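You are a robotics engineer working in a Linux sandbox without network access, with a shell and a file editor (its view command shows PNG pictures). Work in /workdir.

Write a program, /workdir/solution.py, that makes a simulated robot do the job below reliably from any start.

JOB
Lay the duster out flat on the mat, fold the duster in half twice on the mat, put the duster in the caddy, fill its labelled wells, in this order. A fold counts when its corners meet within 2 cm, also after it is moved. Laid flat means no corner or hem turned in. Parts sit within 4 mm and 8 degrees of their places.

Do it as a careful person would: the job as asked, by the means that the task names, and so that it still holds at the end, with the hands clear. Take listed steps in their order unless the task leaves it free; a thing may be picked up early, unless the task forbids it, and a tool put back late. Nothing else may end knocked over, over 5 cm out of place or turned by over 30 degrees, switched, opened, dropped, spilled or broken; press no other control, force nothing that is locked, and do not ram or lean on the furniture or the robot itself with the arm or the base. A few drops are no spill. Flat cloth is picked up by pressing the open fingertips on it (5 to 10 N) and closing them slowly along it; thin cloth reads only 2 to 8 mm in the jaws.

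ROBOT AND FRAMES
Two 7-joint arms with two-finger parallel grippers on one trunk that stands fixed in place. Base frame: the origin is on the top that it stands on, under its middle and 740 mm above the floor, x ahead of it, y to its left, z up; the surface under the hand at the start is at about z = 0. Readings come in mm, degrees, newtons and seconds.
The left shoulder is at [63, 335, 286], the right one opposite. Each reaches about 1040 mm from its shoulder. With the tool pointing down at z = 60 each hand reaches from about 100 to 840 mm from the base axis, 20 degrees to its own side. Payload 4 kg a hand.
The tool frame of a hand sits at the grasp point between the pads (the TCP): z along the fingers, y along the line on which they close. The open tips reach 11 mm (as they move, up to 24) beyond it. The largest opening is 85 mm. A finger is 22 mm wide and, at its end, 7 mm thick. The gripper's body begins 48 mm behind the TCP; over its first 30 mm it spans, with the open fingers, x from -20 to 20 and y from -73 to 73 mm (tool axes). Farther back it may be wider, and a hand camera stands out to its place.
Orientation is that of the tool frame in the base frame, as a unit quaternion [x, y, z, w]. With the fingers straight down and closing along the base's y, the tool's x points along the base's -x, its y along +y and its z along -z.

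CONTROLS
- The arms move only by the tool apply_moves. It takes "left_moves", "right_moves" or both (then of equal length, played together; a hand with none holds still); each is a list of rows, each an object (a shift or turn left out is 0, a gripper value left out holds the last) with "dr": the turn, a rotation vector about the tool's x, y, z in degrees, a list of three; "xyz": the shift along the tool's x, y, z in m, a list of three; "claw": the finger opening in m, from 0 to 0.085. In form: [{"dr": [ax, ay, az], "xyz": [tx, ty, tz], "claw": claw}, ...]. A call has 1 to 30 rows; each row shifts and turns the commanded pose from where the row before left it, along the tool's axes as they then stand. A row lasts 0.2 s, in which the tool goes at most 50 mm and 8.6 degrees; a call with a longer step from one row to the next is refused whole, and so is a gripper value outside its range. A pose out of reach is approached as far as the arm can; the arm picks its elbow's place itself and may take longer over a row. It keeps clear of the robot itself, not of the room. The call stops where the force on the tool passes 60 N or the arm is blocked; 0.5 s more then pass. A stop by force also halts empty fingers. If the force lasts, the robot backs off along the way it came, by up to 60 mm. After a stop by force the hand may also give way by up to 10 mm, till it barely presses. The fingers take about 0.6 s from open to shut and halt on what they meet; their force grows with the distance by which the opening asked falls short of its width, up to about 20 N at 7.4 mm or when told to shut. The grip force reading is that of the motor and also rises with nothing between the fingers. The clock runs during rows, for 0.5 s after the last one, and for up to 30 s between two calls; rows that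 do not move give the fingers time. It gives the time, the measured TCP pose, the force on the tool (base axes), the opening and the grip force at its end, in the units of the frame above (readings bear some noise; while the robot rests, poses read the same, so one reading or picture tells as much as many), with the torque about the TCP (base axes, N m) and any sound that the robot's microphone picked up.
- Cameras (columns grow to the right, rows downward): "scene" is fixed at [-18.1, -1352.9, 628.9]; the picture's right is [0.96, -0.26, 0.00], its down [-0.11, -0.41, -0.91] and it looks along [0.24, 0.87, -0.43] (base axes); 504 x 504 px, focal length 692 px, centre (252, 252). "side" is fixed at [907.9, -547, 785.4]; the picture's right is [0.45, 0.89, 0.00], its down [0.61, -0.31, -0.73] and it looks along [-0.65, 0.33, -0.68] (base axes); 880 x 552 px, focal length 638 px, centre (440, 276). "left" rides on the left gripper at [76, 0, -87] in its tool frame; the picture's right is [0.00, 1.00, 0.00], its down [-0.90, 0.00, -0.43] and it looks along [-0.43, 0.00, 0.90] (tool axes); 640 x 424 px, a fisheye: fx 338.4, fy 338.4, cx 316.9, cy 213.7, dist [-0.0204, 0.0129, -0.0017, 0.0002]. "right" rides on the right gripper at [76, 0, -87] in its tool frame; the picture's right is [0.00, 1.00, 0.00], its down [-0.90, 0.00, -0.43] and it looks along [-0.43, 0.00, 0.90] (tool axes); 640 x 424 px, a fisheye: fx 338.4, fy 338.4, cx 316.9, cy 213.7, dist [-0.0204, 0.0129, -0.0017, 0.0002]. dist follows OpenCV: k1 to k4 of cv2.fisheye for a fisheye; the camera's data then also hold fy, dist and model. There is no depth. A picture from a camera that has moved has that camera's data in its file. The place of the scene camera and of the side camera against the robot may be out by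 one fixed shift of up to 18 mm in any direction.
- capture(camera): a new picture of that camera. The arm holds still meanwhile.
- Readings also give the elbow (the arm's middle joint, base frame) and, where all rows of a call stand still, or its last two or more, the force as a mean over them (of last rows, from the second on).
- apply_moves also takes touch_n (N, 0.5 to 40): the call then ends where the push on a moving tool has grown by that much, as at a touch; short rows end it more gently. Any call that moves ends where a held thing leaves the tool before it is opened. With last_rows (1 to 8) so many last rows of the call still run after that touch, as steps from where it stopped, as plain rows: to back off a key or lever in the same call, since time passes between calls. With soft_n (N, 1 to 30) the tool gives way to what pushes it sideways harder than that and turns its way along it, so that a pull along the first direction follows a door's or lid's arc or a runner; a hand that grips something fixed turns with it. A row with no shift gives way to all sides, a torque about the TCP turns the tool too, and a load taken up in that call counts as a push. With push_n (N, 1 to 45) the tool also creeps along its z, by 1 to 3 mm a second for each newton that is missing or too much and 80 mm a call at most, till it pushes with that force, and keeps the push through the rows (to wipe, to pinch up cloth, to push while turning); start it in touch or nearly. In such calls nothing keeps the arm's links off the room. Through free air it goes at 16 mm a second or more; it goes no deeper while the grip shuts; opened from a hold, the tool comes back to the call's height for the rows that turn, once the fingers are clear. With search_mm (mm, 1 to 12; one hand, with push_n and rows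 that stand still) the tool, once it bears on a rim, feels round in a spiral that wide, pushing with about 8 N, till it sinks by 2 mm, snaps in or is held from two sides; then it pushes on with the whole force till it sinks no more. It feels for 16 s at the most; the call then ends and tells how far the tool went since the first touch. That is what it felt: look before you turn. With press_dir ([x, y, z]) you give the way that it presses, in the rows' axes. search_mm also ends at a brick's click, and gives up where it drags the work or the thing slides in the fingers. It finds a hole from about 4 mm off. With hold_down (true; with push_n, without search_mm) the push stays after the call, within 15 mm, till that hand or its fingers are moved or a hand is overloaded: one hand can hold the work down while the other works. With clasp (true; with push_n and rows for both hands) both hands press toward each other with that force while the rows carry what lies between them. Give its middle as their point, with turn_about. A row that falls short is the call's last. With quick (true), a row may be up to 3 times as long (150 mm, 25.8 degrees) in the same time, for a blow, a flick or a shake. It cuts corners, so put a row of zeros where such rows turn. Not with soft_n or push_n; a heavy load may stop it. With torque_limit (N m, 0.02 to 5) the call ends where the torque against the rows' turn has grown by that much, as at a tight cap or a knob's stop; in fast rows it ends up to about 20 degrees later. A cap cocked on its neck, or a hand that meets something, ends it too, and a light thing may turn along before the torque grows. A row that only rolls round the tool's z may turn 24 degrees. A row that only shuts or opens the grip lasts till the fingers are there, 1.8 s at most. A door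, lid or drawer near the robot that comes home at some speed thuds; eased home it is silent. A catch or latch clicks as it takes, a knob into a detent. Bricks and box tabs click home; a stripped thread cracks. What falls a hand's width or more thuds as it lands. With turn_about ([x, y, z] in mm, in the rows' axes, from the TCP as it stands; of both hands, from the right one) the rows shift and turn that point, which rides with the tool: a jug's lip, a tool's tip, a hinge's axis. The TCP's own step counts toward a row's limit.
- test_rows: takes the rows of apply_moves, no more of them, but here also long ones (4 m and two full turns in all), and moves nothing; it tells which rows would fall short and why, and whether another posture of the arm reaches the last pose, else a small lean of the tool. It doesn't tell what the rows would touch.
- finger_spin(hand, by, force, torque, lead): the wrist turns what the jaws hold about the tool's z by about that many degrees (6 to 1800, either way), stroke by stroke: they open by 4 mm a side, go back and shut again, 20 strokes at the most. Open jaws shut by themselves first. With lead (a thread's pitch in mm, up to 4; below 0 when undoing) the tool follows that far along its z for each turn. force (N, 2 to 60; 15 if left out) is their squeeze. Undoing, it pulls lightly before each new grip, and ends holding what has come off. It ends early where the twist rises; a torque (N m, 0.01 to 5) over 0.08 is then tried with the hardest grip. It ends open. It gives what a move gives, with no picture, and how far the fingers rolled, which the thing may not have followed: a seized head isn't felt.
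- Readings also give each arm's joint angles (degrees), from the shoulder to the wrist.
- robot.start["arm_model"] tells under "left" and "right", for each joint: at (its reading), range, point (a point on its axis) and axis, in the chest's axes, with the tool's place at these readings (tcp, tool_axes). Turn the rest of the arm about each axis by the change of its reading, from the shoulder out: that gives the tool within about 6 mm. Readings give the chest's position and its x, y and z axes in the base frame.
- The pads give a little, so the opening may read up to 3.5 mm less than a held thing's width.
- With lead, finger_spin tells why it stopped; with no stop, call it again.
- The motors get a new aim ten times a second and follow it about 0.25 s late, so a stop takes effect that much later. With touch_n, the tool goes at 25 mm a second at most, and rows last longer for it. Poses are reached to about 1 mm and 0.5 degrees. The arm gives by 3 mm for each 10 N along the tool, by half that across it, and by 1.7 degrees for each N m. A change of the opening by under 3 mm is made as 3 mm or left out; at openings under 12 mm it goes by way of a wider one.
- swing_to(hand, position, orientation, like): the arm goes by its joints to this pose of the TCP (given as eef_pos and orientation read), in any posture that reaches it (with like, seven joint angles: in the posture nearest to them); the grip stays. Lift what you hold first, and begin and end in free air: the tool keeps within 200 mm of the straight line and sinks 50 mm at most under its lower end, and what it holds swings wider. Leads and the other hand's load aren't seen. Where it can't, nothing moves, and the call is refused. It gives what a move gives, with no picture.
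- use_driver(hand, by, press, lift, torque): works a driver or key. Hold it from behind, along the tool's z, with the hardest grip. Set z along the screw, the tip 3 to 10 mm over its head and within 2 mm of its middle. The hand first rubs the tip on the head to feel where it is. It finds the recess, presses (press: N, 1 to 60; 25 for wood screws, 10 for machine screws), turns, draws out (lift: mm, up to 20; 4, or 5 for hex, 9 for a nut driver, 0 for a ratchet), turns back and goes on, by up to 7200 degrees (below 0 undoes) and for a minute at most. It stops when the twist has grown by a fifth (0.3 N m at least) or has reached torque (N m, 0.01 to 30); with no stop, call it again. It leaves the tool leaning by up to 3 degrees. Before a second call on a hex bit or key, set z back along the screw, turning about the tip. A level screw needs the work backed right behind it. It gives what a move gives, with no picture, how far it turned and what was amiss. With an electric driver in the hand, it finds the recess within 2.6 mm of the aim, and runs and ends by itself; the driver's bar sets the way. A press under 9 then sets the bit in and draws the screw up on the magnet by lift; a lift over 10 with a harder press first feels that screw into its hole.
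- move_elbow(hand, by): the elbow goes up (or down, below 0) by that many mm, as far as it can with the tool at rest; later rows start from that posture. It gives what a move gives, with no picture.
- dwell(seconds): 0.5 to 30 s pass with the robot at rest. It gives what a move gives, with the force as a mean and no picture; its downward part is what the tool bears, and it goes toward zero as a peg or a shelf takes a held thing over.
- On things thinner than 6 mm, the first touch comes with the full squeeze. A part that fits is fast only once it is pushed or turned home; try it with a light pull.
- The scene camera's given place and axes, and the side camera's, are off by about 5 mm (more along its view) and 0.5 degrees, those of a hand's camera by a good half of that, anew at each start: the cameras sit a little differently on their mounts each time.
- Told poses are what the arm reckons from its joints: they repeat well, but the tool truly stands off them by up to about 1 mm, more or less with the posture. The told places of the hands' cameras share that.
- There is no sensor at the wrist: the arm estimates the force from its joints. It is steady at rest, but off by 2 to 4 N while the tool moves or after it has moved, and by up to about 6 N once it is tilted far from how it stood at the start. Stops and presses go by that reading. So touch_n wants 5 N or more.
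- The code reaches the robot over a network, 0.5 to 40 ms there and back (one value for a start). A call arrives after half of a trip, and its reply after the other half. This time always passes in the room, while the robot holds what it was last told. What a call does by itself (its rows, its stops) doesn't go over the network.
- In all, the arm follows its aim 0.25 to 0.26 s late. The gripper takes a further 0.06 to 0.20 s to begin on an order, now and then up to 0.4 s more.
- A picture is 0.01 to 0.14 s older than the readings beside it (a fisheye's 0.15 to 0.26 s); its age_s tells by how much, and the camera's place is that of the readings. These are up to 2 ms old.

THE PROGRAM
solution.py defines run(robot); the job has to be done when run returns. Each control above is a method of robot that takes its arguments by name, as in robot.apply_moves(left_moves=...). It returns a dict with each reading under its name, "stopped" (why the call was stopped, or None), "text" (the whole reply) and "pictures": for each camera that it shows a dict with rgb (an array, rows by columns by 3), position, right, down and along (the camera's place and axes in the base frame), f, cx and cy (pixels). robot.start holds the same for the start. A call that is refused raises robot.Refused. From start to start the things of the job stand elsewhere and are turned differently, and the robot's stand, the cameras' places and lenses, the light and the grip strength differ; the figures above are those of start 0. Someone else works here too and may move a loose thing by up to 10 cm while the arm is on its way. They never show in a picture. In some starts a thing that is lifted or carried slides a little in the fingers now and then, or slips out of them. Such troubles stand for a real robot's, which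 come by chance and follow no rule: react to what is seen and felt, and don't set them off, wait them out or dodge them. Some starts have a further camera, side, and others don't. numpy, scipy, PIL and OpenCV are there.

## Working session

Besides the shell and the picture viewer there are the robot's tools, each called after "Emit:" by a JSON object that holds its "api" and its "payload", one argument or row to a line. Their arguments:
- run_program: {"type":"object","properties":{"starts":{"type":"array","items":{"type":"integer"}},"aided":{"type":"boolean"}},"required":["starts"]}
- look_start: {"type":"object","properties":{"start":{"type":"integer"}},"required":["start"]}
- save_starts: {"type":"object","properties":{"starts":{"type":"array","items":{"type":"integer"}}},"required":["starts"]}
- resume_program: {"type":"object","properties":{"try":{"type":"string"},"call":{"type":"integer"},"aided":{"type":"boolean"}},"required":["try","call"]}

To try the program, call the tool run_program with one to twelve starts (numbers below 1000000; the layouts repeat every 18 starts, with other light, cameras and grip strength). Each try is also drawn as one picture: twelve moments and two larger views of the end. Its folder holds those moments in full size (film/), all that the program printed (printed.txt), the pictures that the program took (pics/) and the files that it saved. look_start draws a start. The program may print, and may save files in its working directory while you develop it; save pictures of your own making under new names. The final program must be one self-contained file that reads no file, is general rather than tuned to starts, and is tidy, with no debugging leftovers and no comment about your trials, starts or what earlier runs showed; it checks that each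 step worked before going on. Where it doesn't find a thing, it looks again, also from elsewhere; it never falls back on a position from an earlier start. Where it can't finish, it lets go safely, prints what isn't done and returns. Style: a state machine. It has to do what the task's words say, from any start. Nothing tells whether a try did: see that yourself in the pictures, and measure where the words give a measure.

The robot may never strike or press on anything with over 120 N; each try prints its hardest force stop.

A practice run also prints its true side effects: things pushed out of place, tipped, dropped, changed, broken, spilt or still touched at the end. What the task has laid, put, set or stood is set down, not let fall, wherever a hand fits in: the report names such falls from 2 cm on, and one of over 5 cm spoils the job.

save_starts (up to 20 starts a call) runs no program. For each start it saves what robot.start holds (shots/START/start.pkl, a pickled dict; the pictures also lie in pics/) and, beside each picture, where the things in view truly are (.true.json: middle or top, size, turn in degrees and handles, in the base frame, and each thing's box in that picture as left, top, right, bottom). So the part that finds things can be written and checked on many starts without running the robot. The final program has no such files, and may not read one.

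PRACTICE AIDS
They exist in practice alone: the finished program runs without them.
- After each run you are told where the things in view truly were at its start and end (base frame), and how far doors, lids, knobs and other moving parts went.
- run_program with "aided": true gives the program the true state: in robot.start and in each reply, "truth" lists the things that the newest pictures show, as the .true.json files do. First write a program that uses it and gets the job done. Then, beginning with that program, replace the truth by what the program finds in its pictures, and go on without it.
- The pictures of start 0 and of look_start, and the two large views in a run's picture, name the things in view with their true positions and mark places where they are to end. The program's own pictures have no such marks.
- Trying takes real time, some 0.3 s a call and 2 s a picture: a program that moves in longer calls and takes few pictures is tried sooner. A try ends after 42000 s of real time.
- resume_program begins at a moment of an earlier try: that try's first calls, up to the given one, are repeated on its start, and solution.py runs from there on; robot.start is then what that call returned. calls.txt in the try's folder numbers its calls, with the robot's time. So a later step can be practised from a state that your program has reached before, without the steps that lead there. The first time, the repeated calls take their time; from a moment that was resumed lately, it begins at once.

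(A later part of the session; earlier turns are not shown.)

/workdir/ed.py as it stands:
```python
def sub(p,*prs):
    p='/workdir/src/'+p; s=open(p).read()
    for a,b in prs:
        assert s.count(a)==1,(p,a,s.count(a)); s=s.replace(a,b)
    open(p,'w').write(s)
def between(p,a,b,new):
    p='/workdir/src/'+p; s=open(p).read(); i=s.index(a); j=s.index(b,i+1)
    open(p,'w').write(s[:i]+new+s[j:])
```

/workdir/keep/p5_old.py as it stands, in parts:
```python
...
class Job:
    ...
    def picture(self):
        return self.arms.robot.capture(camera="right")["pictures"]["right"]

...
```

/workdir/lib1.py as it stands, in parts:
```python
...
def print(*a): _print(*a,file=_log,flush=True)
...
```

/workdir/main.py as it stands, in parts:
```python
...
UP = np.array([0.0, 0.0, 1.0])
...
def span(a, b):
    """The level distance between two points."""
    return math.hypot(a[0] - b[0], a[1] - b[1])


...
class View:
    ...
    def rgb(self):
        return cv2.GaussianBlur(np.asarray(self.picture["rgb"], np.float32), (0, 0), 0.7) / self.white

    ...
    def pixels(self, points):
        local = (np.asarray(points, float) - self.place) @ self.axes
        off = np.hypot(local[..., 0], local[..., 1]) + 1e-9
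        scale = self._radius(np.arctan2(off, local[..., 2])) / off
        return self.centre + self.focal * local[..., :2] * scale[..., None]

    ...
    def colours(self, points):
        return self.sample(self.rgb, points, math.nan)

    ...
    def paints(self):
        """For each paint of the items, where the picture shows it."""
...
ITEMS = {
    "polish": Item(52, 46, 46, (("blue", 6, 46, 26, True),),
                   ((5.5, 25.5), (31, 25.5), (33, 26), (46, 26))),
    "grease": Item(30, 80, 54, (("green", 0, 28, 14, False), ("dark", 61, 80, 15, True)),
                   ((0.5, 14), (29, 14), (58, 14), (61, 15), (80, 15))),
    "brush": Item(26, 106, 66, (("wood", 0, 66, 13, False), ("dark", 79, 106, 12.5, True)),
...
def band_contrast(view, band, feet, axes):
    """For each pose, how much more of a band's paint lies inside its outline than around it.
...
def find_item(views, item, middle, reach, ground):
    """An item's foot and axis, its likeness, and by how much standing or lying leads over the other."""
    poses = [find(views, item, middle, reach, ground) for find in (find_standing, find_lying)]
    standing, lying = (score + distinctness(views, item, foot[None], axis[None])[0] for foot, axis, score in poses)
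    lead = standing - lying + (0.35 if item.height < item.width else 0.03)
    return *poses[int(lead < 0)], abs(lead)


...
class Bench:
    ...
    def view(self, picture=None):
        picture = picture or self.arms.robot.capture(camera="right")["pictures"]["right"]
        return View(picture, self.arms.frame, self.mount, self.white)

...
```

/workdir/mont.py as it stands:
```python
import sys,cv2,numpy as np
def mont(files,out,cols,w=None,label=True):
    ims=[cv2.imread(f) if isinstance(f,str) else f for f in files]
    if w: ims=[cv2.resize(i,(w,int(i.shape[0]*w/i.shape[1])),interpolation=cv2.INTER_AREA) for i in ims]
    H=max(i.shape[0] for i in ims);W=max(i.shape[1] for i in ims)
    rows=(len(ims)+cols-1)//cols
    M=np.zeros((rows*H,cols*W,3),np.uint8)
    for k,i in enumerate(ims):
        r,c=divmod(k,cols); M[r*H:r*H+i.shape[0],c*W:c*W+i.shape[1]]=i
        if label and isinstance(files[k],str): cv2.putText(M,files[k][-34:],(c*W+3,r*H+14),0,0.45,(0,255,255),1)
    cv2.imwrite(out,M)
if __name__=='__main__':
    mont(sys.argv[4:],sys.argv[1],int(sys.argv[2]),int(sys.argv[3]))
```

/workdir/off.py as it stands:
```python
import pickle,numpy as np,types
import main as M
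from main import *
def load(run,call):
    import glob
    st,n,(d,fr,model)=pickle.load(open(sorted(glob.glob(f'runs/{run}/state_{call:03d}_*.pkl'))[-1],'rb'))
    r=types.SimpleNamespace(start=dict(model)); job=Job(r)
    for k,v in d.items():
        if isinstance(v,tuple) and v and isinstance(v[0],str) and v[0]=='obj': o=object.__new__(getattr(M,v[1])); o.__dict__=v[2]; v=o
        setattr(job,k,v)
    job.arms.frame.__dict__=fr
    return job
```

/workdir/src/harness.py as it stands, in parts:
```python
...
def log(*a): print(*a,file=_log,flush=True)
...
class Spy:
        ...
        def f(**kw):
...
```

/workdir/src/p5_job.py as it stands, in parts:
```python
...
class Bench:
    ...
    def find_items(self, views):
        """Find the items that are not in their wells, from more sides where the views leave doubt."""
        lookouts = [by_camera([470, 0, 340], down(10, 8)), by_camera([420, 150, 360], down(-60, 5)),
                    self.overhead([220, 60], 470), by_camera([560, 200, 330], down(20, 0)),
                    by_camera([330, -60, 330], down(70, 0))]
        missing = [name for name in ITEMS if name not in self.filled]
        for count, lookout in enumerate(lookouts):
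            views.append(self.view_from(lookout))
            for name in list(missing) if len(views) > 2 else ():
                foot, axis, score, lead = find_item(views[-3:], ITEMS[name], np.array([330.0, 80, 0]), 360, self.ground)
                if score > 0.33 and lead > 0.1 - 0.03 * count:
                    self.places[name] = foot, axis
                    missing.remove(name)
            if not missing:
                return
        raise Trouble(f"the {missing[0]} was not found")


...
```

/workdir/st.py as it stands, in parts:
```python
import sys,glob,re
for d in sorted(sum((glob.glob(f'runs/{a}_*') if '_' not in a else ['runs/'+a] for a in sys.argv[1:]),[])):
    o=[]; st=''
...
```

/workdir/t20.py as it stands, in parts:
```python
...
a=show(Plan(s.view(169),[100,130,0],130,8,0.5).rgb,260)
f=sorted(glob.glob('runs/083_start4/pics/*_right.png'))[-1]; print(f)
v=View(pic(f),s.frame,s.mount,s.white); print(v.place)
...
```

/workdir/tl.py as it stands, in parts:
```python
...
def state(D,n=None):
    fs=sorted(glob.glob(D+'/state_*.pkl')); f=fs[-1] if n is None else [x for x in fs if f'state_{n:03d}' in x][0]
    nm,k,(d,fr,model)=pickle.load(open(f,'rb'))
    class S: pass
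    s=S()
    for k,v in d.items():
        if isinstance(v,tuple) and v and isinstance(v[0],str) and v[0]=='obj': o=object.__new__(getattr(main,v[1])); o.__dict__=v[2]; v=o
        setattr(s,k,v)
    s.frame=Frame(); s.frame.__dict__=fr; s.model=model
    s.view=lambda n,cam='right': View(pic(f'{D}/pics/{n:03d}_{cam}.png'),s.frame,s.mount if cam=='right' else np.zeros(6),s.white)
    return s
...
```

```bash
cd /workdir && sed -n 1,118p src/p2_view.py; sed -n 279,286p src/p2_view.py; grep -A14 'calibrate' runs/156_start63/log.txt | grep -v '>' | cut -c1-120; grep 'standing 30\|lying 30' runs/156_start63/log.txt | head -8; ls runs/156_start63/pics | grep png | sed -n 5,14p | tr '\n' ' '; ls *.py | tr '\n' ' '
```

```text
# ---------------------------------------------------------------- pictures

class View:
    """A picture of a hand camera, placed in the work frame.

    mount is how the camera truly sits: a shift (mm) and a turn (degrees) in its own axes.
    white is the colour of the lit table, by which the colours are divided.
    """

    def __init__(self, picture, frame, mount=np.zeros(6), white=np.ones(3)):
        self.picture = picture
        told = Rotation.from_matrix(np.array([picture["right"], picture["down"], picture["along"]]).T)
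        self.place = frame.from_base(picture["position"] + told.apply(mount[:3]))
        self.axes = (frame.turn.inv() * told * Rotation.from_rotvec(mount[3:], degrees=True)).as_matrix()
        self.focal = np.array([picture["f"], picture.get("fy", picture["f"])])
        self.centre = np.array([picture["cx"], picture["cy"]])
        self.white = np.asarray(white, np.float32)

    def rgb(self):
        return cv2.GaussianBlur(np.asarray(self.picture["rgb"], np.float32), (0, 0), 0.7) / self.white

    def _radius(self, angle):
        """How far from the centre, in focal lengths, a ray at this angle to the axis lands."""
        if self.picture.get("model") != "fisheye":
            return np.tan(np.minimum(angle, 1.4))
        return angle * np.polyval([*self.picture["dist"][::-1], 1.0], angle ** 2)

    def pixels(self, points):
        local = (np.asarray(points, float) - self.place) @ self.axes
        off = np.hypot(local[..., 0], local[..., 1]) + 1e-9
        scale = self._radius(np.arctan2(off, local[..., 2])) / off
        return self.centre + self.focal * local[..., :2] * scale[..., None]

    def rays(self, pixels):
        flat = (np.asarray(pixels, float) - self.centre) / self.focal
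        off = np.linalg.norm(flat, axis=-1, keepdims=True) + 1e-12
        table = np.linspace(0, 1.4, 1400)
        angle = np.interp(off, self._radius(table), table)
        return np.concatenate([flat / off * np.sin(angle), np.cos(angle)], -1) @ self.axes.T

    def hits(self, pixels, z):
        """Where the rays through pixels meet the level z."""
        rays = self.rays(pixels)
        return self.place + rays * ((z - self.place[2]) / np.minimum(rays[..., 2:], -1e-3))

    def sample(self, layer, points, outside):
        """What a layer of the picture holds where the points of a grid are seen."""
        pixels = self.pixels(points).astype(np.float32)
        return cv2.remap(layer, pixels, None, cv2.INTER_LINEAR, borderValue=(outside,) * 3)

    def colours(self, points):
        return self.sample(self.rgb, points, math.nan)

    def paints(self):
        """For each paint of the items, where the picture shows it."""
        red, green, blue = np.moveaxis(self.rgb, -1, 0)
        masks = {"red": (red > 1.7 * green) & (red > 1.5 * blue) & (red > 0.22),
                 "blue": (blue > 1.5 * green) & (blue > 1.9 * red) & (blue > 0.22),
                 "green": (green > 1.3 * red + 0.02) & (green > 1.2 * blue),
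                 "wood": (red > 1.12 * green) & (red < 1.65 * green) & (blue > 0.55 * green)
                 & (blue < 0.92 * green) & (red > 0.27),
                 "dark": (self.rgb.max(-1) < 0.37) & (green < 1.3 * red + 0.02)}
        return {paint: cv2.GaussianBlur(mask.astype(np.float32), (0, 0), 1.0) for paint, mask in masks.items()}

    def edges(self):
        """How clear an edge, from 0 to 1, runs across the picture at each pixel, and up and down it.

        A change of hue counts for more than one of brightness, which may be a shadow's.
        """
        tones = np.log(self.rgb + 0.1)
        tones = 1.8 * (tones - 0.67 * tones.mean(-1, keepdims=True))
        slopes = (ndimage.gaussian_filter(tones, (1, 1, 0), order=order) for order in ((1, 0, 0), (0, 1, 0)))
        return [np.tanh(np.linalg.norm(slope, axis=-1) / 0.16) for slope in slopes]

    def aim(self, z=0.0):
        return self.hits(self.centre, z)


class Plan:
    """A square of a view redrawn as seen from straight above: rows along u, columns along v."""

    def __init__(self, view, middle, reach, z, pitch=1.0):
        self.pitch, self.z = pitch, z
        self.corner = np.array(middle[:2], float) - reach
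        cells = np.arange(int(2 * reach / pitch))
        self.points = self.place(np.stack(np.meshgrid(cells, cells, indexing="ij"), -1))
        self.rgb = view.colours(self.points)
        self.seen = ~np.isnan(self.rgb[..., 0])
        self.rgb[~self.seen] = 0

    def place(self, cells):
        level = self.corner + np.asarray(cells, float) * self.pitch
        return np.concatenate([level, np.full((*level.shape[:-1], 1), self.z)], -1)

    def outlines(self, mask):
        """The outlines of the patches of a mask as (area, points), the largest first."""
        found = cv2.findContours(mask.astype(np.uint8), cv2.RETR_EXTERNAL, cv2.CHAIN_APPROX_NONE)[0]
        return sorted(((cv2.contourArea(c) * self.pitch ** 2, self.place(c[:, 0, ::-1])) for c in found),
                      key=lambda patch: -patch[0])


def tidy(mask, size=3):
    disc = cv2.getStructuringElement(cv2.MORPH_ELLIPSE, (size, size))
    return cv2.morphologyEx(mask.astype(np.uint8), cv2.MORPH_OPEN, disc) > 0


def is_mat(rgb):
    red, green, blue = np.moveaxis(rgb, -1, 0)
    return (green > 1.35 * red + 0.02) & (blue < 1.45 * green) & (green < 0.7)


def is_cloth(rgb):
    red, green, blue = np.moveaxis(rgb, -1, 0)
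    return (blue < 0.8 * green - 0.02) & (red > 1.02 * green) & (red > 0.13)

def table_colour(views, caddy):
    """The colour of the lit table behind the wells."""
    grid = np.array([[caddy.place(ahead, left) for ahead in range(-110, 111, 5)] for left in range(215, 300, 5)])
    colours = np.vstack([view.colours(grid).reshape(-1, 3) for view in views])
    colours = colours[~np.isnan(colours[:, 0])]
    light = colours.sum(1)
    low, high = np.percentile(light, [70, 90])
    return np.median(colours[(light >= low) & (light <= high)], 0)
   calibrate (array([ 1.1, -2.6, -0.3,  0.6, -0.1, -0. ]), 0.12514823476952494)
#8 t=14.4 ap r [119.3 -29.1 369.2] F=[-0.5  0.4  0.1] gap=85.2 J=[-23 -39 -20 116 -21  92  42] 
#9 capture right own [[406, -190, 12], [607, -187, 5], [610, -25, 5], [387, 13, 5]] D 297/297 open 0.35 top 55.0
   find_mat (array([ 109. , -101.8,    0. ]), np.float64(-45.02008745932681))
#10 t=17.4 ap r [382.6 -14.5 264.2] F=[0.8 0.6 1.5] gap=85.2 J=[-50  14 -45 104   6  73 -32] 
#11 t=20.2 sw r [382.2 -14.4 263.9] F=[ 0.7 -0.6  0.1] gap=85.2 J=[-15   9  -3 105  -2  73 -22] 
#12 capture right own [[406, -190, 12], [607, -187, 5], [610, -25, 5], [387, 13, 5]] D 297/297 open 0.35 top 55.0
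   standing 52 [287.3  69.8   0. ] 0 0.71
   lying 52 [314.8  73.5  26. ] -174 0.7
   standing 30 [284.8 -74.    0. ] 0 0.27
   lying 30 [255.6 -93.8  15. ] 36 0.1
   standing 26 [339.7 -45.6   0. ] 0 0.67
   lying 26 [344.9 -43.   13. ] -152 0.37
   standing 30 [284.8 -74.    0. ] 0 0.27
   lying 30 [255.6 -93.8  15. ] 36 0.1
   standing 30 [284.5 -74.2   0. ] 0 0.23
   lying 30 [307.3 -63.9  15. ] -157 0.15
   standing 30 [284.8 -74.1   0. ] 0 0.21
   lying 30 [310.  -62.2  15. ] -157 0.16
   standing 30 [285.2 -76.6   0. ] 0 0.23
   lying 30 [296.4 -66.2  15. ] 26 0.22
001_right.png 003_right.png 006_right.png 008_right.png 011_right.png 015_right.png 017_right.png 020_right.png 022_right.png 025_right.png build.py c1.py crop.py e1.py e10.py e11.py e12.py e13.py e14.py e15.py e16.py e17.py e18.py e19.py e2.py e20.py e21.py e22.py e23.py e24.py e25.py e26.py e27.py e28.py e29.py e3.py e30.py e31.py e32.py e33.py e34.py e35.py e36.py e37.py e38.py e39.py e4.py e40.py e41.py e42.py e43.py e44.py e45.py e46.py e47.py e48.py e49.py e5.py e50.py e51.py e52.py e53.py e54.py e55.py e56.py e57.py e58.py e59.py e6.py e60.py e7.py e8.py e9.py ed.py elb.py f1.py held.py hem.py k1.py k2.py kin.py kres.py l4.py lib0.py lib1.py main.py mont.py off.py orth.py pic.py pn.py pv.py res.py scn.py sd.py solution.py sp.py st.py summ.py t1.py t10.py t11.py t12.py t13.py t14.py t2.py t20.py t21.py t22.py t23.py t24.py t25.py t26.py t27.py t28.py t3.py t4.py t5.py t6.py t7.py t8.py t9.py tab.py tens.py tl.py tri.py vis.py x1.py x10.py x11.py x12.py x13.py x14.py x15.py x16.py x17.py x18.py x19.py x2.py x20.py x21.py x3.py x4.py x5.py x6.py x7.py x8.py x9.py xx.py 
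```

```bash
cd /workdir && cat > t1.py <<'E'
from off import *
import json
from PIL import Image
def pic(f):
    d=json.load(open(f[:-4]+'.json')); d={k:np.array(v) if isinstance(v,list) else v for k,v in d.items()}; d['rgb']=np.array(Image.open(f).convert('RGB')); return d
job=load('156_start63',20); print(job.white)
rows=[]
for n in(11,15,17,20,22,25):
    v=job.view(pic(f'runs/156_start63/pics/{n:03d}_right.png')); p=v.pixels([284,-74,40]).astype(int)
    def cr(a): 
        a=np.pad(a,((60,60),(60,60),(0,0))); return cv2.resize(a[p[1]:p[1]+120,p[0]:p[0]+120].astype(np.uint8),(240,240))
    print(n,p,v.colours(np.array([[[284,-74,80.]]])), [np.round(band_contrast(v,b,np.array([[284.5,-74,0]]),UP[None]),2).ravel().tolist() for b in ITEMS['grease'].bands])
    rows.append(np.vstack([cr(v.picture['rgb']),cr(np.stack([v.paints['dark'],v.paints['green'],0*v.paints['dark']],-1)*255)]))
Image.fromarray(np.hstack(rows)).save('a.png')
E
python t1.py; cat >> off.py <<'E'
import json
from PIL import Image
def pic(f):
    d=json.load(open(f[:-4]+'.json')); d={k:np.array(v) if isinstance(v,list) else v for k,v in d.items()}; d['rgb']=np.array(Image.open(f).convert('RGB')); return d
E
```

```text
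[144.68127  144.50233  117.293625]
11 [440 209] [[[0.32378203 0.33386627 0.38940582]]] [[0.13, 0.63], [0.72, 2.04]]
15 [354 219] [[[0.18683782 0.1990805  0.22732526]]] [[0.12, 1.15], [2.49, 2.77]]
17 [541 -45] [[[nan nan nan]]] [[0.0, 1.15], [0.0, 2.38]]Traceback (most recent call last):
  File "/workdir/t1.py", line 13, in <module>
    rows.append(np.vstack([cr(v.picture['rgb']),cr(np.stack([v.paints['dark'],v.paints['green'],0*v.paints['dark']],-1)*255)]))
                           ~~^^^^^^^^^^^^^^^^^^
  File "/workdir/t1.py", line 11, in cr
    a=np.pad(a,((60,60),(60,60),(0,0))); return cv2.resize(a[p[1]:p[1]+120,p[0]:p[0]+120].astype(np.uint8),(240,240))
                                                ~~~~~~~~~~^^^^^^^^^^^^^^^^^^^^^^^^^^^^^^^^^^^^^^^^^^^^^^^^^^^^^^^^^^^
cv2.error: OpenCV(4.12.0) /io/opencv/modules/imgproc/src/resize.cpp:4208: error: (-215:Assertion failed) !ssize.empty() in function 'resize'
```

View /workdir/a.png

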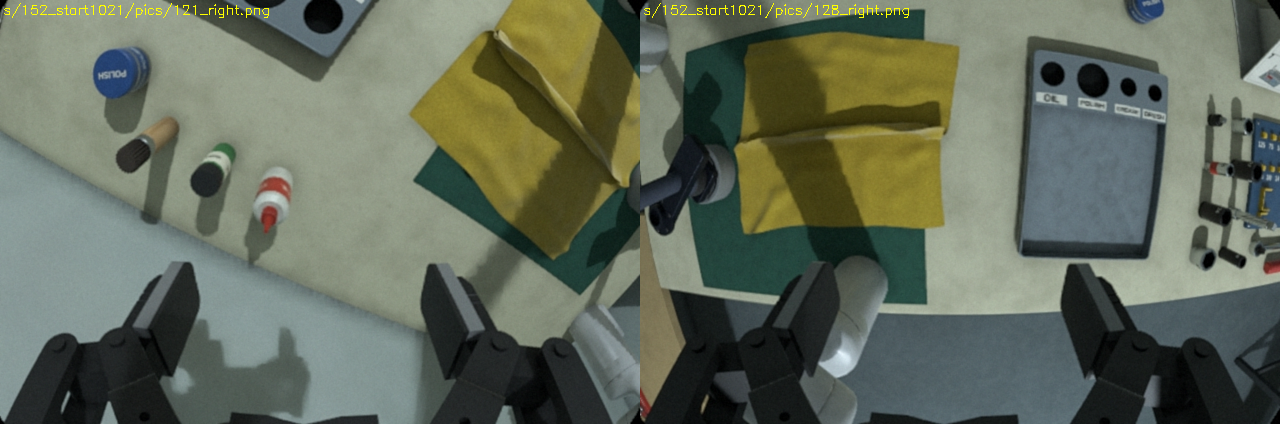

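```bash
cd /workdir && sed -i 's/p=v.pixels(\[284,-74,40\]).astype(int)/p=np.clip(v.pixels([284,-74,40]).astype(int),0,[639,423])/' t1.py && python t1.py
```

```text
[144.68127  144.50233  117.293625]
11 [440 209] [[[0.32378203 0.33386627 0.38940582]]] [[0.13, 0.63], [0.72, 2.04]]
15 [354 219] [[[0.18683782 0.1990805  0.22732526]]] [[0.12, 1.15], [2.49, 2.77]]
17 [541   0] [[[nan nan nan]]] [[0.0, 1.15], [0.0, 2.38]]
20 [363 247] [[[0.4180977 0.430762  0.5111869]]] [[0.04, 0.54], [0.33, 2.06]]
22 [435 359] [[[0.21736354 0.22627756 0.26170695]]] [[0.31, 1.27], [0.63, 1.86]]
25 [271 105] [[[0.2360111 0.2534209 0.2926134]]] [[0.0, 0.42], [2.62, 3.18]]
```

View /workdir/a.png

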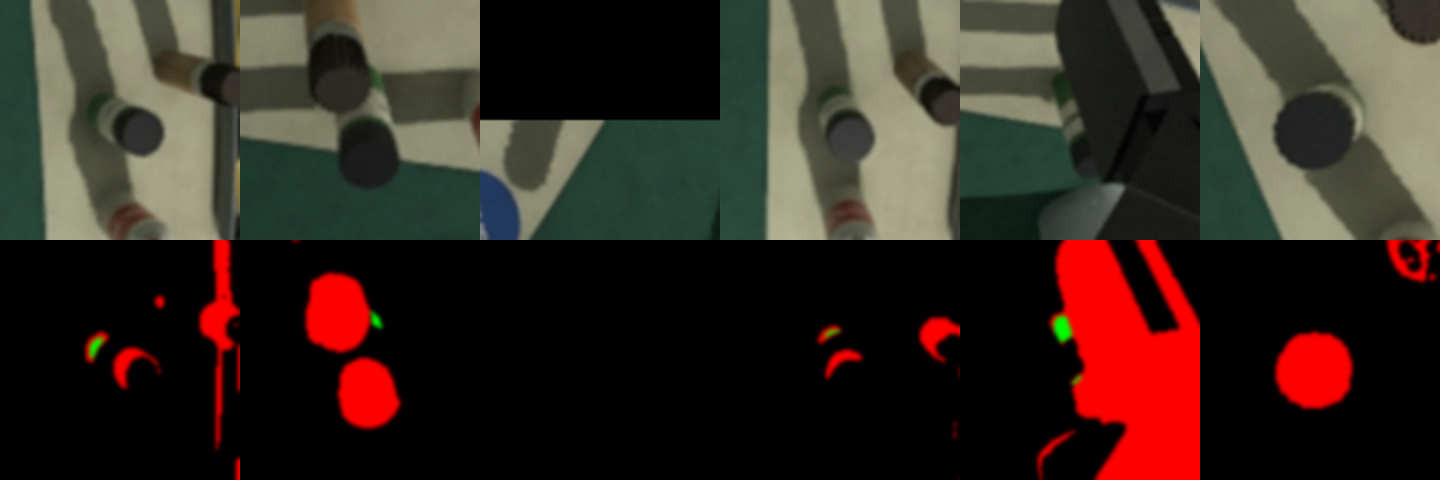

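```bash
cd /workdir && nproc && cat > t2.py <<'E'
from off import *
import glob,re,sys
from multiprocessing import Pool
def newp(v):
    red, green, blue = np.moveaxis(v.rgb, -1, 0)
    p=v.paints
    g=(green > 1.22 * red + 0.02) & (green > 1.17 * blue)
    d=((v.rgb.max(-1) < 0.37)|((blue<0.58)&(blue>1.13*red)&(blue<1.3*red))) & (green < 1.22 * red + 0.02)
    for k,m in(('green',g),('dark',d)): p[k]=cv2.GaussianBlur(m.astype(np.float32), (0, 0), 1.0)
def one(d):
    st=sorted(glob.glob(d+'/state_*.pkl'))
    if len(st)<2: return ''
    job=load(d[5:],int(st[1].split('state_')[1][:3]))
    f=sorted(glob.glob(d+'/pics/*_right.png'))[1:]
    vs=[job.view(pic(f[i])) for i in(2,4,5)]
    o=d[5:]
    for k in range(2):
        if k: [newp(v) for v in vs]
        for n in('grease','brush'):
            foot,axis,score,lead=find_item(vs,ITEMS[n],np.array([330.0,80,0]),360,job.ground)
            e=span(foot,job.places[n][0]) if n in job.places else -1
            o+=f'  {n[0]} {score:.2f} {lead if axis[2]>.7 else -lead:+.2f} e{e:.0f}'
        o+=' |'
    return o
ds=sum((sorted(glob.glob(f'runs/{a}_*')) for a in(143,151,155,156)),[])
print('\n'.join(Pool(4).map(one,ds)))
E
time python t2.py
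```

```text
2
143_start0  g 0.65 +0.66 e0  b 0.73 +0.69 e0 |  g 0.71 +0.71 e1  b 0.73 +0.68 e0 |
143_start14  g 0.51 +0.47 e0  b 0.69 +0.63 e0 |  g 0.60 +0.53 e0  b 0.70 +0.63 e1 |
143_start19  g 0.39 +0.36 e0  b 0.76 +0.59 e0 |  g 0.47 +0.43 e1  b 0.76 +0.59 e0 |
143_start21  g 0.55 +0.42 e0  b 0.73 +0.65 e0 |  g 0.63 +0.47 e1  b 0.72 +0.65 e0 |
143_start22  g 0.39 +0.39 e0  b 0.76 +0.54 e0 |  g 0.48 +0.44 e0  b 0.75 +0.53 e0 |
143_start23  g 0.41 +0.28 e0  b 0.73 +0.65 e0 |  g 0.50 +0.49 e1  b 0.73 +0.65 e0 |
143_start28  g 0.77 +0.67 e1  b 0.21 -0.02 e174 |  g 0.82 +0.72 e1  b 0.21 -0.10 e174 |
143_start29  g 0.49 +0.55 e0  b 0.79 +0.74 e0 |  g 0.58 +0.64 e0  b 0.79 +0.83 e0 |
143_start33  g 0.56 +0.50 e0  b 0.77 +0.66 e0 |  g 0.63 +0.53 e0  b 0.77 +0.64 e0 |
143_start34  g 0.54 +0.53 e0  b 0.59 +0.42 e0 |  g 0.60 +0.62 e0  b 0.59 +0.41 e0 |
143_start35  g 0.48 +0.36 e0  b 0.75 +0.59 e0 |  g 0.56 +0.42 e0  b 0.75 +0.60 e0 |
143_start9  g 0.28 +0.28 e2  b 0.67 +0.50 e0 |  g 0.34 +0.32 e3  b 0.67 +0.50 e0 |
151_start45  g 0.26 +0.26 e1  b 0.64 +0.47 e0 |  g 0.31 +0.26 e4  b 0.64 +0.45 e1 |
151_start46  g 0.55 +0.55 e0  b 0.70 +0.66 e0 |  g 0.63 +0.60 e0  b 0.70 +0.65 e0 |
151_start47  g 0.45 +0.43 e0  b 0.69 +0.63 e0 |  g 0.53 +0.45 e1  b 0.70 +0.64 e0 |
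151_start48  g 0.42 +0.24 e0  b 0.61 +0.37 e0 |  g 0.49 +0.27 e0  b 0.62 +0.38 e0 |
151_start49  g 0.42 +0.31 e0  b 0.70 +0.61 e0 |  g 0.50 +0.36 e1  b 0.70 +0.61 e0 |
151_start50  g 0.54 +0.51 e0  b 0.74 +0.69 e0 |  g 0.62 +0.57 e0  b 0.74 +0.69 e0 |
151_start51  g 0.59 +0.48 e0  b 0.77 +0.61 e0 |  g 0.66 +0.50 e0  b 0.77 +0.61 e0 |
151_start52  g 0.58 +0.56 e0  b 0.58 +0.38 e0 |  g 0.65 +0.69 e0  b 0.57 +0.39 e1 |
151_start53  g 0.44 +0.34 e0  b 0.75 +0.54 e0 |  g 0.52 +0.37 e0  b 0.75 +0.53 e0 |
151_start54  g 0.60 +0.59 e0  b 0.71 +0.60 e0 |  g 0.66 +0.61 e0  b 0.71 +0.61 e0 |
151_start55  g 0.41 +0.37 e0  b 0.79 +0.60 e0 |  g 0.50 +0.49 e1  b 0.80 +0.61 e0 |
151_start56  g 0.59 +0.47 e0  b 0.79 +0.62 e0 |  g 0.65 +0.51 e0  b 0.79 +0.62 e0 |
155_start1018  g 0.57 +0.57 e0  b 0.62 +0.60 e0 |  g 0.64 +0.58 e0  b 0.61 +0.58 e0 |
155_start57  g 0.51 +0.38 e0  b 0.73 +0.70 e0 |  g 0.61 +0.43 e0  b 0.73 +0.64 e0 |
155_start58  g 0.49 +0.39 e0  b 0.76 +0.53 e0 |  g 0.56 +0.48 e1  b 0.76 +0.55 e0 |
155_start59  g 0.45 +0.37 e0  b 0.72 +0.64 e0 |  g 0.54 +0.45 e0  b 0.72 +0.65 e0 |
155_start60  g 0.69 +0.48 e0  b 0.77 +0.68 e0 |  g 0.66 +0.47 e1  b 0.77 +0.68 e0 |
155_start61  g 0.50 +0.48 e0  b 0.69 +0.61 e0 |  g 0.57 +0.53 e0  b 0.70 +0.62 e0 |
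156_start1016  g 0.48 +0.30 e0  b 0.78 +0.55 e0 |  g 0.51 +0.31 e0  b 0.78 +0.55 e0 |
156_start1021  g 0.44 +0.35 e0  b 0.73 +0.64 e0 |  g 0.52 +0.36 e1  b 0.73 +0.63 e0 |
156_start62  g 0.45 +0.29 e0  b 0.78 +0.71 e0 |  g 0.48 +0.30 e0  b 0.78 +0.71 e0 |
156_start63  g 0.27 +0.26 e-1  b 0.67 +0.54 e0 |  g 0.34 +0.29 e-1  b 0.67 +0.54 e0 |
156_start64  g 0.63 +0.66 e0  b 0.76 +0.73 e0 |  g 0.69 +0.68 e0  b 0.76 +0.74 e0 |
156_start65  g 0.42 +0.45 e0  b 0.77 +0.68 e0 |  g 0.50 +0.45 e0  b 0.77 +0.66 e0 |
real	0m58.387s
user	1m36.307s
sys	0m19.318s
```

```bash
cd /workdir && cat > e1.py <<'E'
from ed import *
sub('p2_view.py',
('''        masks = {"red"''','''        greenish = green > 1.22 * red + 0.02
        sheen = (blue < 0.58) & (blue > 1.13 * red) & (blue < 1.3 * red)
        masks = {"red"'''),
('(green > 1.3 * red + 0.02) & (green > 1.2 * blue),','greenish & (green > 1.18 * blue),'),
('(self.rgb.max(-1) < 0.37) & (green < 1.3 * red + 0.02)}','((self.rgb.max(-1) < 0.37) | sheen) & ~greenish}'))
sub('p5_job.py',
('''        missing = [name for name in ITEMS if name not in self.filled]
''','''        missing = {name: [] for name in ITEMS if name not in self.filled}
'''),
('''                if score > 0.33 and lead > 0.1 - 0.03 * count:
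                    self.places[name] = foot, axis
                    missing.remove(name)
''','''                agreeing = sum(span(foot, guess) < 10 for guess in missing[name])
                missing[name].append(foot)
                if score > 0.33 - 0.05 * agreeing and lead > 0.1 - 0.03 * count:
                    self.places[name] = foot, axis
                    del missing[name]
'''),
('f"the {missing[0]} was not found"','f"the {min(missing)} was not found"'))
E
python e1.py; awk '/== smooth after call 134/,/== lay_anew/' runs/156_start65/log.txt | grep 'capture\|cloth \[\|==' | cut -c1-150; cat pic.py
```

```text
== smooth after call 134 rt=302 cpu=20
#139 capture right own [[-93, -120, 3], [252, -116, 1], [263, 233, 1], [-88, 234, 4]] D 502/502 open 0.97 top 17.0
   cloth [[-90, -120], [250, -115], [262, 230], [-86, 232]] sides [340.7 345.  348.  352.9] area 0.926 blunt [15.6 15.6 18.4 11.3]
#144 capture right own [[-93, -120, 3], [252, -116, 1], [257, 241, 1], [-100, 227, 4]] D 503/503 open 0.98 top 17.0
   cloth [[-90, -122], [251, -116], [257, 237], [-96, 223]] sides [341.  352.6 352.3 345.3] area 0.93 blunt [14.1 17.  17.  14.1]
#149 capture right own [[-93, -120, 3], [252, -116, 1], [257, 241, 1], [-100, 228, 4]] D 503/503 open 0.98 top 17.0
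   cloth [[-90, -119], [251, -113], [257, 239], [-96, 228]] sides [341.  352.9 353.2 346.9] area 0.932 blunt [15.6 17.  15.6 14.1]
#154 capture right own [[-95, -122, 3], [254, -120, 1], [259, 238, 1], [-98, 228, 4]] D 504/504 open 0.99 top 16.0
   cloth [[-92, -120], [253, -117], [257, 236], [-95, 227]] sides [344.1 353.9 352.5 347.3] area 0.939 blunt [14.8 18.4 17.  14.1]
#159 capture right own [[-95, -122, 3], [255, -120, 1], [259, 238, 1], [-98, 228, 4]] D 504/504 open 0.99 top 16.0
   cloth [[-91, -121], [253, -118], [258, 235], [-94, 226]] sides [344.4 353.  352.9 347.4] area 0.939 blunt [15.6 17.  18.4 14.1]
#164 capture right own [[-95, -122, 3], [255, -120, 1], [259, 238, 1], [-98, 228, 4]] D 504/504 open 0.99 top 16.0
   cloth [[-92, -121], [254, -118], [259, 236], [-95, 227]] sides [345.1 354.4 353.9 347.4] area 0.941 blunt [15.6 15.6 15.6 12.7]
#169 capture right own [[-95, -122, 3], [255, -120, 1], [259, 238, 1], [-98, 228, 4]] D 504/504 open 0.99 top 16.0
   cloth [[-91, -121], [253, -119], [258, 234], [-94, 225]] sides [344.7 353.2 352.1 346.4] area 0.938 blunt [15.6 17.  17.  15.6]
#175 capture right own [[-95, -122, 3], [255, -120, 1], [259, 238, 1], [-98, 229, 4]] D 504/504 open 0.99 top 16.0
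   cloth [[-92, -122], [253, -119], [258, 235], [-94, 227]] sides [345.  353.3 352.1 348.2] area 0.938 blunt [15.6 17.  15.6 14.1]
#180 capture right own [[-95, -122, 3], [255, -120, 1], [259, 238, 1], [-98, 228, 4]] D 504/504 open 0.99 top 16.0
   cloth [[-91, -120], [254, -118], [258, 236], [-95, 227]] sides [344.6 353.9 353.5 346.9] area 0.939 blunt [15.6 17.  15.6 14.1]
#185 capture right own [[-95, -121, 3], [254, -121, 1], [260, 236, 1], [-97, 228, 4]] D 504/504 open 0.99 top 16.0
   cloth [[-92, -121], [253, -119], [259, 234], [-94, 227]] sides [344.5 353.5 353.  348. ] area 0.94 blunt [14.1 18.4 17.  14.1]
#190 capture right own [[-99, -127, 3], [259, -129, 1], [262, 228, 1], [-96, 226, 4]] D 506/506 open 1.0 top 10.0
   cloth [[-95, -126], [257, -127], [261, 226], [-93, 225]] sides [352.  352.5 353.5 350.8] area 0.958 blunt [15.6 15.6 17.  14.1]
== fold_once after call 190 rt=455 cpu=21
== recover after call 196 rt=492 cpu=21
#200 capture right own [[-91, -104, 3], [266, -91, 1], [279, 174, 1], [-77, 207, 4]] D 463/463 open 0.82 top 30.0
#202 capture right own [[-91, -104, 3], [266, -91, 1], [279, 174, 1], [-77, 207, 4]] D 463/463 open 0.82 top 30.0
#204 capture right own [[-91, -104, 3], [266, -91, 1], [279, 174, 1], [-77, 207, 4]] D 463/463 open 0.82 top 30.0
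#206 capture right own [[-91, -104, 3], [266, -91, 1], [279, 174, 1], [-77, 207, 4]] D 463/463 open 0.82 top 30.0
   cloth [[-89, -102], [265, -90], [278, 173], [-74, 205]] sides [354.3 262.9 353.5 307.8] area 0.776 blunt [14.9 17.  15.6 14.1]
#208 capture right own [[-91, -104, 3], [266, -91, 1], [279, 174, 1], [-77, 207, 4]] D 463/463 open 0.82 top 30.0
   cloth [[-89, -104], [264, -89], [277, 173], [-76, 206]] sides [353.4 262.4 353.9 309.6] area 0.778 blunt [15.6 18.4 17.  13.4]
== smooth after call 209 rt=517 cpu=24
#214 capture right own [[-93, -128, 3], [266, -103, 1], [274, 222, 1], [-64, 227, 4]] D 507/507 open 0.92 top 25.0
   cloth [[-91, -127], [263, -103], [273, 218], [-62, 225]] sides [354.5 321.8 335.2 353.3] area 0.878 blunt [15.6 18.4 17.  14.2]
#219 capture right own [[-91, -131, 3], [266, -103, 1], [261, 238, 1], [-97, 221, 4]] D 510/510 open 0.98 top 17.0
   cloth [[-89, -129], [264, -103], [260, 235], [-93, 220]] sides [353.5 337.8 353.7 349. ] area 0.927 blunt [17.  17.  17.  14.1]
#224 capture right own [[-92, -133, 3], [267, -98, 1], [196, 179, 3], [-88, 225, 4]] D 480/480 open 0.84 top 44.0
   cloth [[-89, -131], [265, -98], [197, 178], [-86, 223]] sides [355.8 284.3 286.1 354.6] area 0.796 blunt [13.5 16.3 15.6 12. ]
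#229 capture right own [[-97, -134, 3], [264, -108, 1], [247, 213, 2], [-92, 223, 4]] D 488/488 open 0.94 top 25.0
   cloth [[-94, -132], [262, -107], [247, 210], [-88, 221]] sides [356.4 318.  335.6 353.4] area 0.897 blunt [14.1 17.  18.4 14.1]
#234 capture right own [[-97, -134, 3], [264, -108, 1], [250, 214, 1], [-98, 224, 5]] D 491/491 open 0.95 top 23.0
   cloth [[-95, -133], [262, -107], [249, 212], [-95, 223]] sides [357.  320.1 344.1 356. ] area 0.914 blunt [15.6 17.  17.  14.1]
#239 capture right own [[-97, -134, 3], [264, -108, 1], [250, 214, 1], [-98, 224, 4]] D 491/491 open 0.95 top 23.0
   cloth [[-94, -133], [262, -107], [249, 212], [-95, 223]] sides [356.4 319.2 343.6 355.7] area 0.911 blunt [14.8 17.  18.4 15.6]
#244 capture right own [[-97, -134, 3], [264, -108, 1], [250, 214, 1], [-98, 225, 4]] D 491/491 open 0.95 top 23.0
   cloth [[-94, -132], [261, -107], [248, 212], [-95, 224]] sides [356.1 319.4 343.5 355.4] area 0.91 blunt [15.6 17.  15.6 14.1]
#249 capture right own [[-95, -134, 3], [223, -21, 6], [250, 214, 1], [-98, 225, 4]] D 490/490 open 0.82 top 44.0
   cloth [[-94, -134], [218, -25], [246, 211], [-97, 223]] sides [330.9 237.9 343.8 356.1] area 0.788 blunt [15.6 29.  15.6 15.6]
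== lay_anew after call 249 rt=647 cpu=25
import sys,re,glob
# pic.py RUN CALL -> file of the capture with that harness number
def pic(run,call):
    caps=[(int(m[1]),m[2]) for m in (re.match(r'#(\d+) capture (\w+)',l) for l in open(f'runs/{run}/log.txt')) if m]
    fs=[f for f in sorted(glob.glob(f'runs/{run}/pics/*.png')) if '/000_' not in f]
    return fs[[c for c,_ in caps].index(int(call))]
if __name__=='__main__': print(*[pic(sys.argv[1],c) for c in sys.argv[2:]])
```

```bash
cd /workdir && for c in 155 156 160 161 186 187 220 221 230 231 235 236; do grep -A1 "^#$c " runs/156_start65/log.txt | grep -v '^--' | sed 's/left joints.*//; s/right joints.*//' | grep -v '> *$' | cut -c1-150; done; echo; for c in 79 80 84 85; do grep "^#$c " runs/156_start1021/log.txt | cut -c1-150; done;  python mont.py a.png 2 640 $(python pic.py 156_start65 159 219 224 239)
```

```text
#155 t=302.4 ap l [-68.9 213.   30.2] F=[-1.3  1.3  0.6] gap=0.0 J=[ 47  33 -12 132  16  21 -27] 
#155 t=302.4 ap r [235.3 -96.5  32.4] F=[1.6 0.  1.1] gap=0.0 J=[-17  39 -14 135  10  35  -6] 
#156 t=304.3 ap l [-68.1 210.2  28.2] F=[-1.1  1.6  5.9] gap=0.0 J=[ 48  33 -12 133  16  20 -28] 
#156 t=304.3 ap r [ 242.7 -111.7   29.6] F=[-0.   0.4  0. ] gap=0.0 J=[-20  40 -12 136  12  34  -4] 
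#160 t=312.6 ap l [-68.9 212.3  30.7] F=[-1.1 -0.5 -0.4] gap=0.0 J=[ 46  33 -13 132  16  21 -28] 
#160 t=312.6 ap r [237.4 -96.6  31.8] F=[3.3 1.8 0.8] gap=0.0 J=[-19  40 -16 135  13  36  -8] 
#161 t=314.5 ap l [-69.6 210.6  28.1] F=[-0.   0.3  3.5] gap=0.0 J=[ 46  34 -13 132  16  20 -28] 
#161 t=314.5 ap r [ 244.  -111.1   29.9] F=[0.5 0.2 0.7] gap=0.0 J=[-21  40 -15 136  14  35  -7] 
#186 t=365.7 ap l [-66.5 212.6  30.8] F=[-2.1  1.1 -0.3] gap=0.0 J=[ 53  32  -3 132   2  20 -13] 
#186 t=365.7 ap r [236.  -97.8  30.9] F=[ 0.8 -0.3  1.5] gap=0.0 J=[-22  41 -20 135  16  36 -12] 
#187 t=367.7 ap l [-67.7 210.   27.9] F=[-0.8  0.8  5.7] gap=0.0 J=[ 54  33  -3 133   2  19 -14] 
#187 t=367.7 ap r [ 242.3 -111.3   28.9] F=[1.7 2.1 3.2] gap=0.0 J=[-24  40 -18 136  17  35 -10] 
#220 t=438.4 ap l [205.8 179.3  29.8] F=[1.6 0.1 0.9] gap=0.0 J=[ 53  51  -3  82   3  47 -11] 
#221 t=443.1 ap l [137.7 110.9  27.2] F=[3.5 1.8 5.8] gap=0.0 J=[ 62  46  -2  94   2  40 -20] 
#230 t=463.4 ap l [-62.6 206.7  31.2] F=[-0.1  0.8 -0.5] gap=0.0 J=[ 52  33  -6 131   5  21 -16] 
#230 t=463.4 ap r [245.9 -86.3  32.3] F=[1.8 0.6 2.8] gap=0.0 J=[-14  39  -9 133   5  37   0] 
#231 t=465.7 ap l [-67.8 208.5  27.9] F=[ 2.1 -1.1  3.6] gap=0.0 J=[ 52  33  -6 133   5  19 -16] 
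#231 t=465.7 ap r [ 244.7 -110.2   30.9] F=[0.2 1.5 1.4] gap=0.0 J=[-16  38  -8 136   7  34   2] 
#235 t=474.8 ap l [-68.6 208.9  31.3] F=[ 0.8 -1.1 -0.6] gap=0.0 J=[ 52  32  -6 132   6  20 -17] 
#235 t=474.8 ap r [246.6 -86.1  32.5] F=[0.2 0.9 1.7] gap=0.0 J=[-16  39 -12 133   8  37  -4] 
#236 t=477.1 ap l [-68.  208.7  28.1] F=[-0.7 -0.1  5.6] gap=0.0 J=[ 52  33  -6 133   6  19 -18] 
#236 t=477.1 ap r [ 245.2 -111.8   30.8] F=[1.3 0.2 3.6] gap=0.0 J=[-18  39 -10 136  10  34  -2] 

#79 t=151.9 ap l [238.1 221.7  30. ] F=[-0.4 -1.5 -0.4] gap=0.0 J=[47 54 -6 76  6 51 -9] 
#79 t=151.9 ap r [-63.2 -86.   29.5] F=[-1.2  1.1  0.9] gap=0.0 J=[  84   33   -5  140  -28   20 -101] 
#80 t=154.2 ap l [237.8 209.1  28.1] F=[0.1 1.4 5.1] gap=0.0 J=[ 48  54  -5  76   6  50 -10] 
#80 t=154.2 ap r [ -70.9 -110.    28.8] F=[-0.8  2.9 -0.2] gap=0.0 J=[  87   33   -7  142  -31   17 -103] 
#84 t=162.2 ap l [-66.6 202.5  30.7] F=[ 0.4 -1.2 -0.4] gap=0.0 J=[ 52  33  -8 132   9  21 -23] 
#84 t=162.2 ap r [ 232.3 -105.    32.1] F=[-1.1  0.8  0. ] gap=0.0 J=[-14  38  -8 137   5  33   1] 
#85 t=164.1 ap l [-69.5 209.8  28.3] F=[ 1.7 -3.1  3.7] gap=0.0 J=[ 51  33  -7 133  10  19 -22] 
#85 t=164.1 ap r [ 241.3 -112.7   28.4] F=[-1.8  2.4  5.7] gap=0.0 J=[-15  39  -7 136   6  33   3] 
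```

View /workdir/a.png

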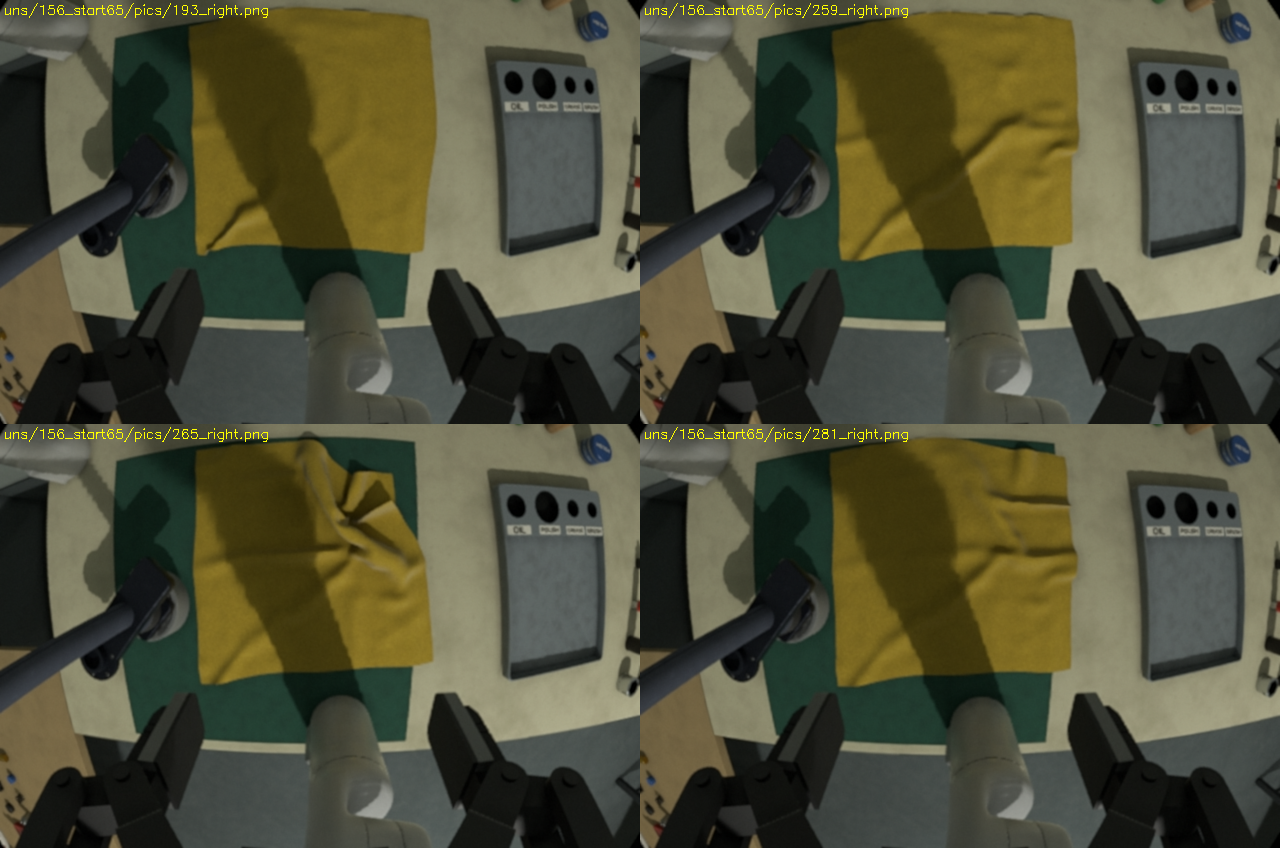

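```bash
cd /workdir && cat > t3.py <<'E'
import glob,re,numpy as np
R=[]
for d in sum((sorted(glob.glob(f'runs/{a}_*')) for a in(143,144,151,156)),[]):
    st='';prev={}
    for l in open(d+'/log.txt'):
        if l.startswith('=='): st=l.split()[1]
        m=re.match(r'#(\d+) t=(\S+) ap (.) \[([^\]]*)\] F=\[([^\]]*)\] gap=(\S+)',l)
        if m and st=='fold_once':
            cur=(float(m[2]),np.array(m[4].split(),float),np.array(m[5].split(),float),float(m[6])); p=prev.get(m[3])
            if p and p[3]>30 and cur[3]<12: R.append((m[3],cur[3],d[5:],p[1][2],cur[1][2],p[2][2],cur[2][2],cur[2][1],cur[1][0],cur[1][1]-p[1][1],cur[0]-p[0]))
            prev[m[3]]=cur
for h in 'lr':
    rs=sorted(r for r in R if r[0]==h); n=[r[3:] for r in rs if 1.8<r[1]<2.75]
    print(h,'normal',len(n),'z0 z1 F0 F1 Fv u dv T',np.round(np.mean(n,0),1),np.round(np.std(n,0),1))
    for r in rs:
        if not 1.8<r[1]<2.75: print('  ',r[1],r[2],np.round(r[3:],1))
E
python t3.py
```

```text
l normal 46 z0 z1 F0 F1 Fv u dv T [ 28.9  27.6   0.    5.6   0.5 -68.   -0.3   8.2] [0.6 0.2 1.1 0.9 1.3 2.5 0.5 4.8]
   2.8 143_start28 [ 29.4  27.5  -0.4   4.8  -0.7 -63.9  -0.4  13.2]
   2.8 151_start54 [ 29.1  27.8   1.1   5.6  -0.6 -70.9   0.5  11.1]
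   3.0 143_start23 [ 28.6  27.5   1.5   6.1   2.1 -69.1   0.    9.9]
   4.0 144_start29 [ 28.6  27.7   0.4   6.3   1.1 -72.9  -0.4   7.7]
   4.0 156_start1016 [ 28.4  27.5   1.5   6.   -1.3 -65.9  -1.2   8.5]
r normal 45 z0 z1 F0 F1 Fv u dv T [ 2.940e+01  2.740e+01  3.000e-01  6.000e+00 -1.000e-01  2.293e+02
  5.000e-01  8.300e+00] [0.6 0.2 1.3 1.1 1.2 2.4 0.5 4.8]
   1.5 144_start34 [2.960e+01 2.730e+01 1.200e+00 6.300e+00 1.000e-01 2.287e+02 3.000e-01
 4.100e+00]
   1.5 151_start45 [2.900e+01 2.810e+01 2.300e+00 6.300e+00 2.000e-01 2.267e+02 1.000e-01
 9.300e+00]
   1.6 143_start9 [2.960e+01 2.730e+01 1.100e+00 7.100e+00 1.800e+00 2.305e+02 2.000e-01
 1.350e+01]
   3.6 156_start1016 [ 29.6  27.2  -0.3   6.2  -0.5 230.    0.6   7.7]
   4.0 156_start1016 [ 29.   27.   -1.6   5.5  -0.6 232.5   1.4   8.6]
   5.2 156_start1016 [ 28.6  27.1  -0.3   6.    1.8 233.1   1.    8.7]
```

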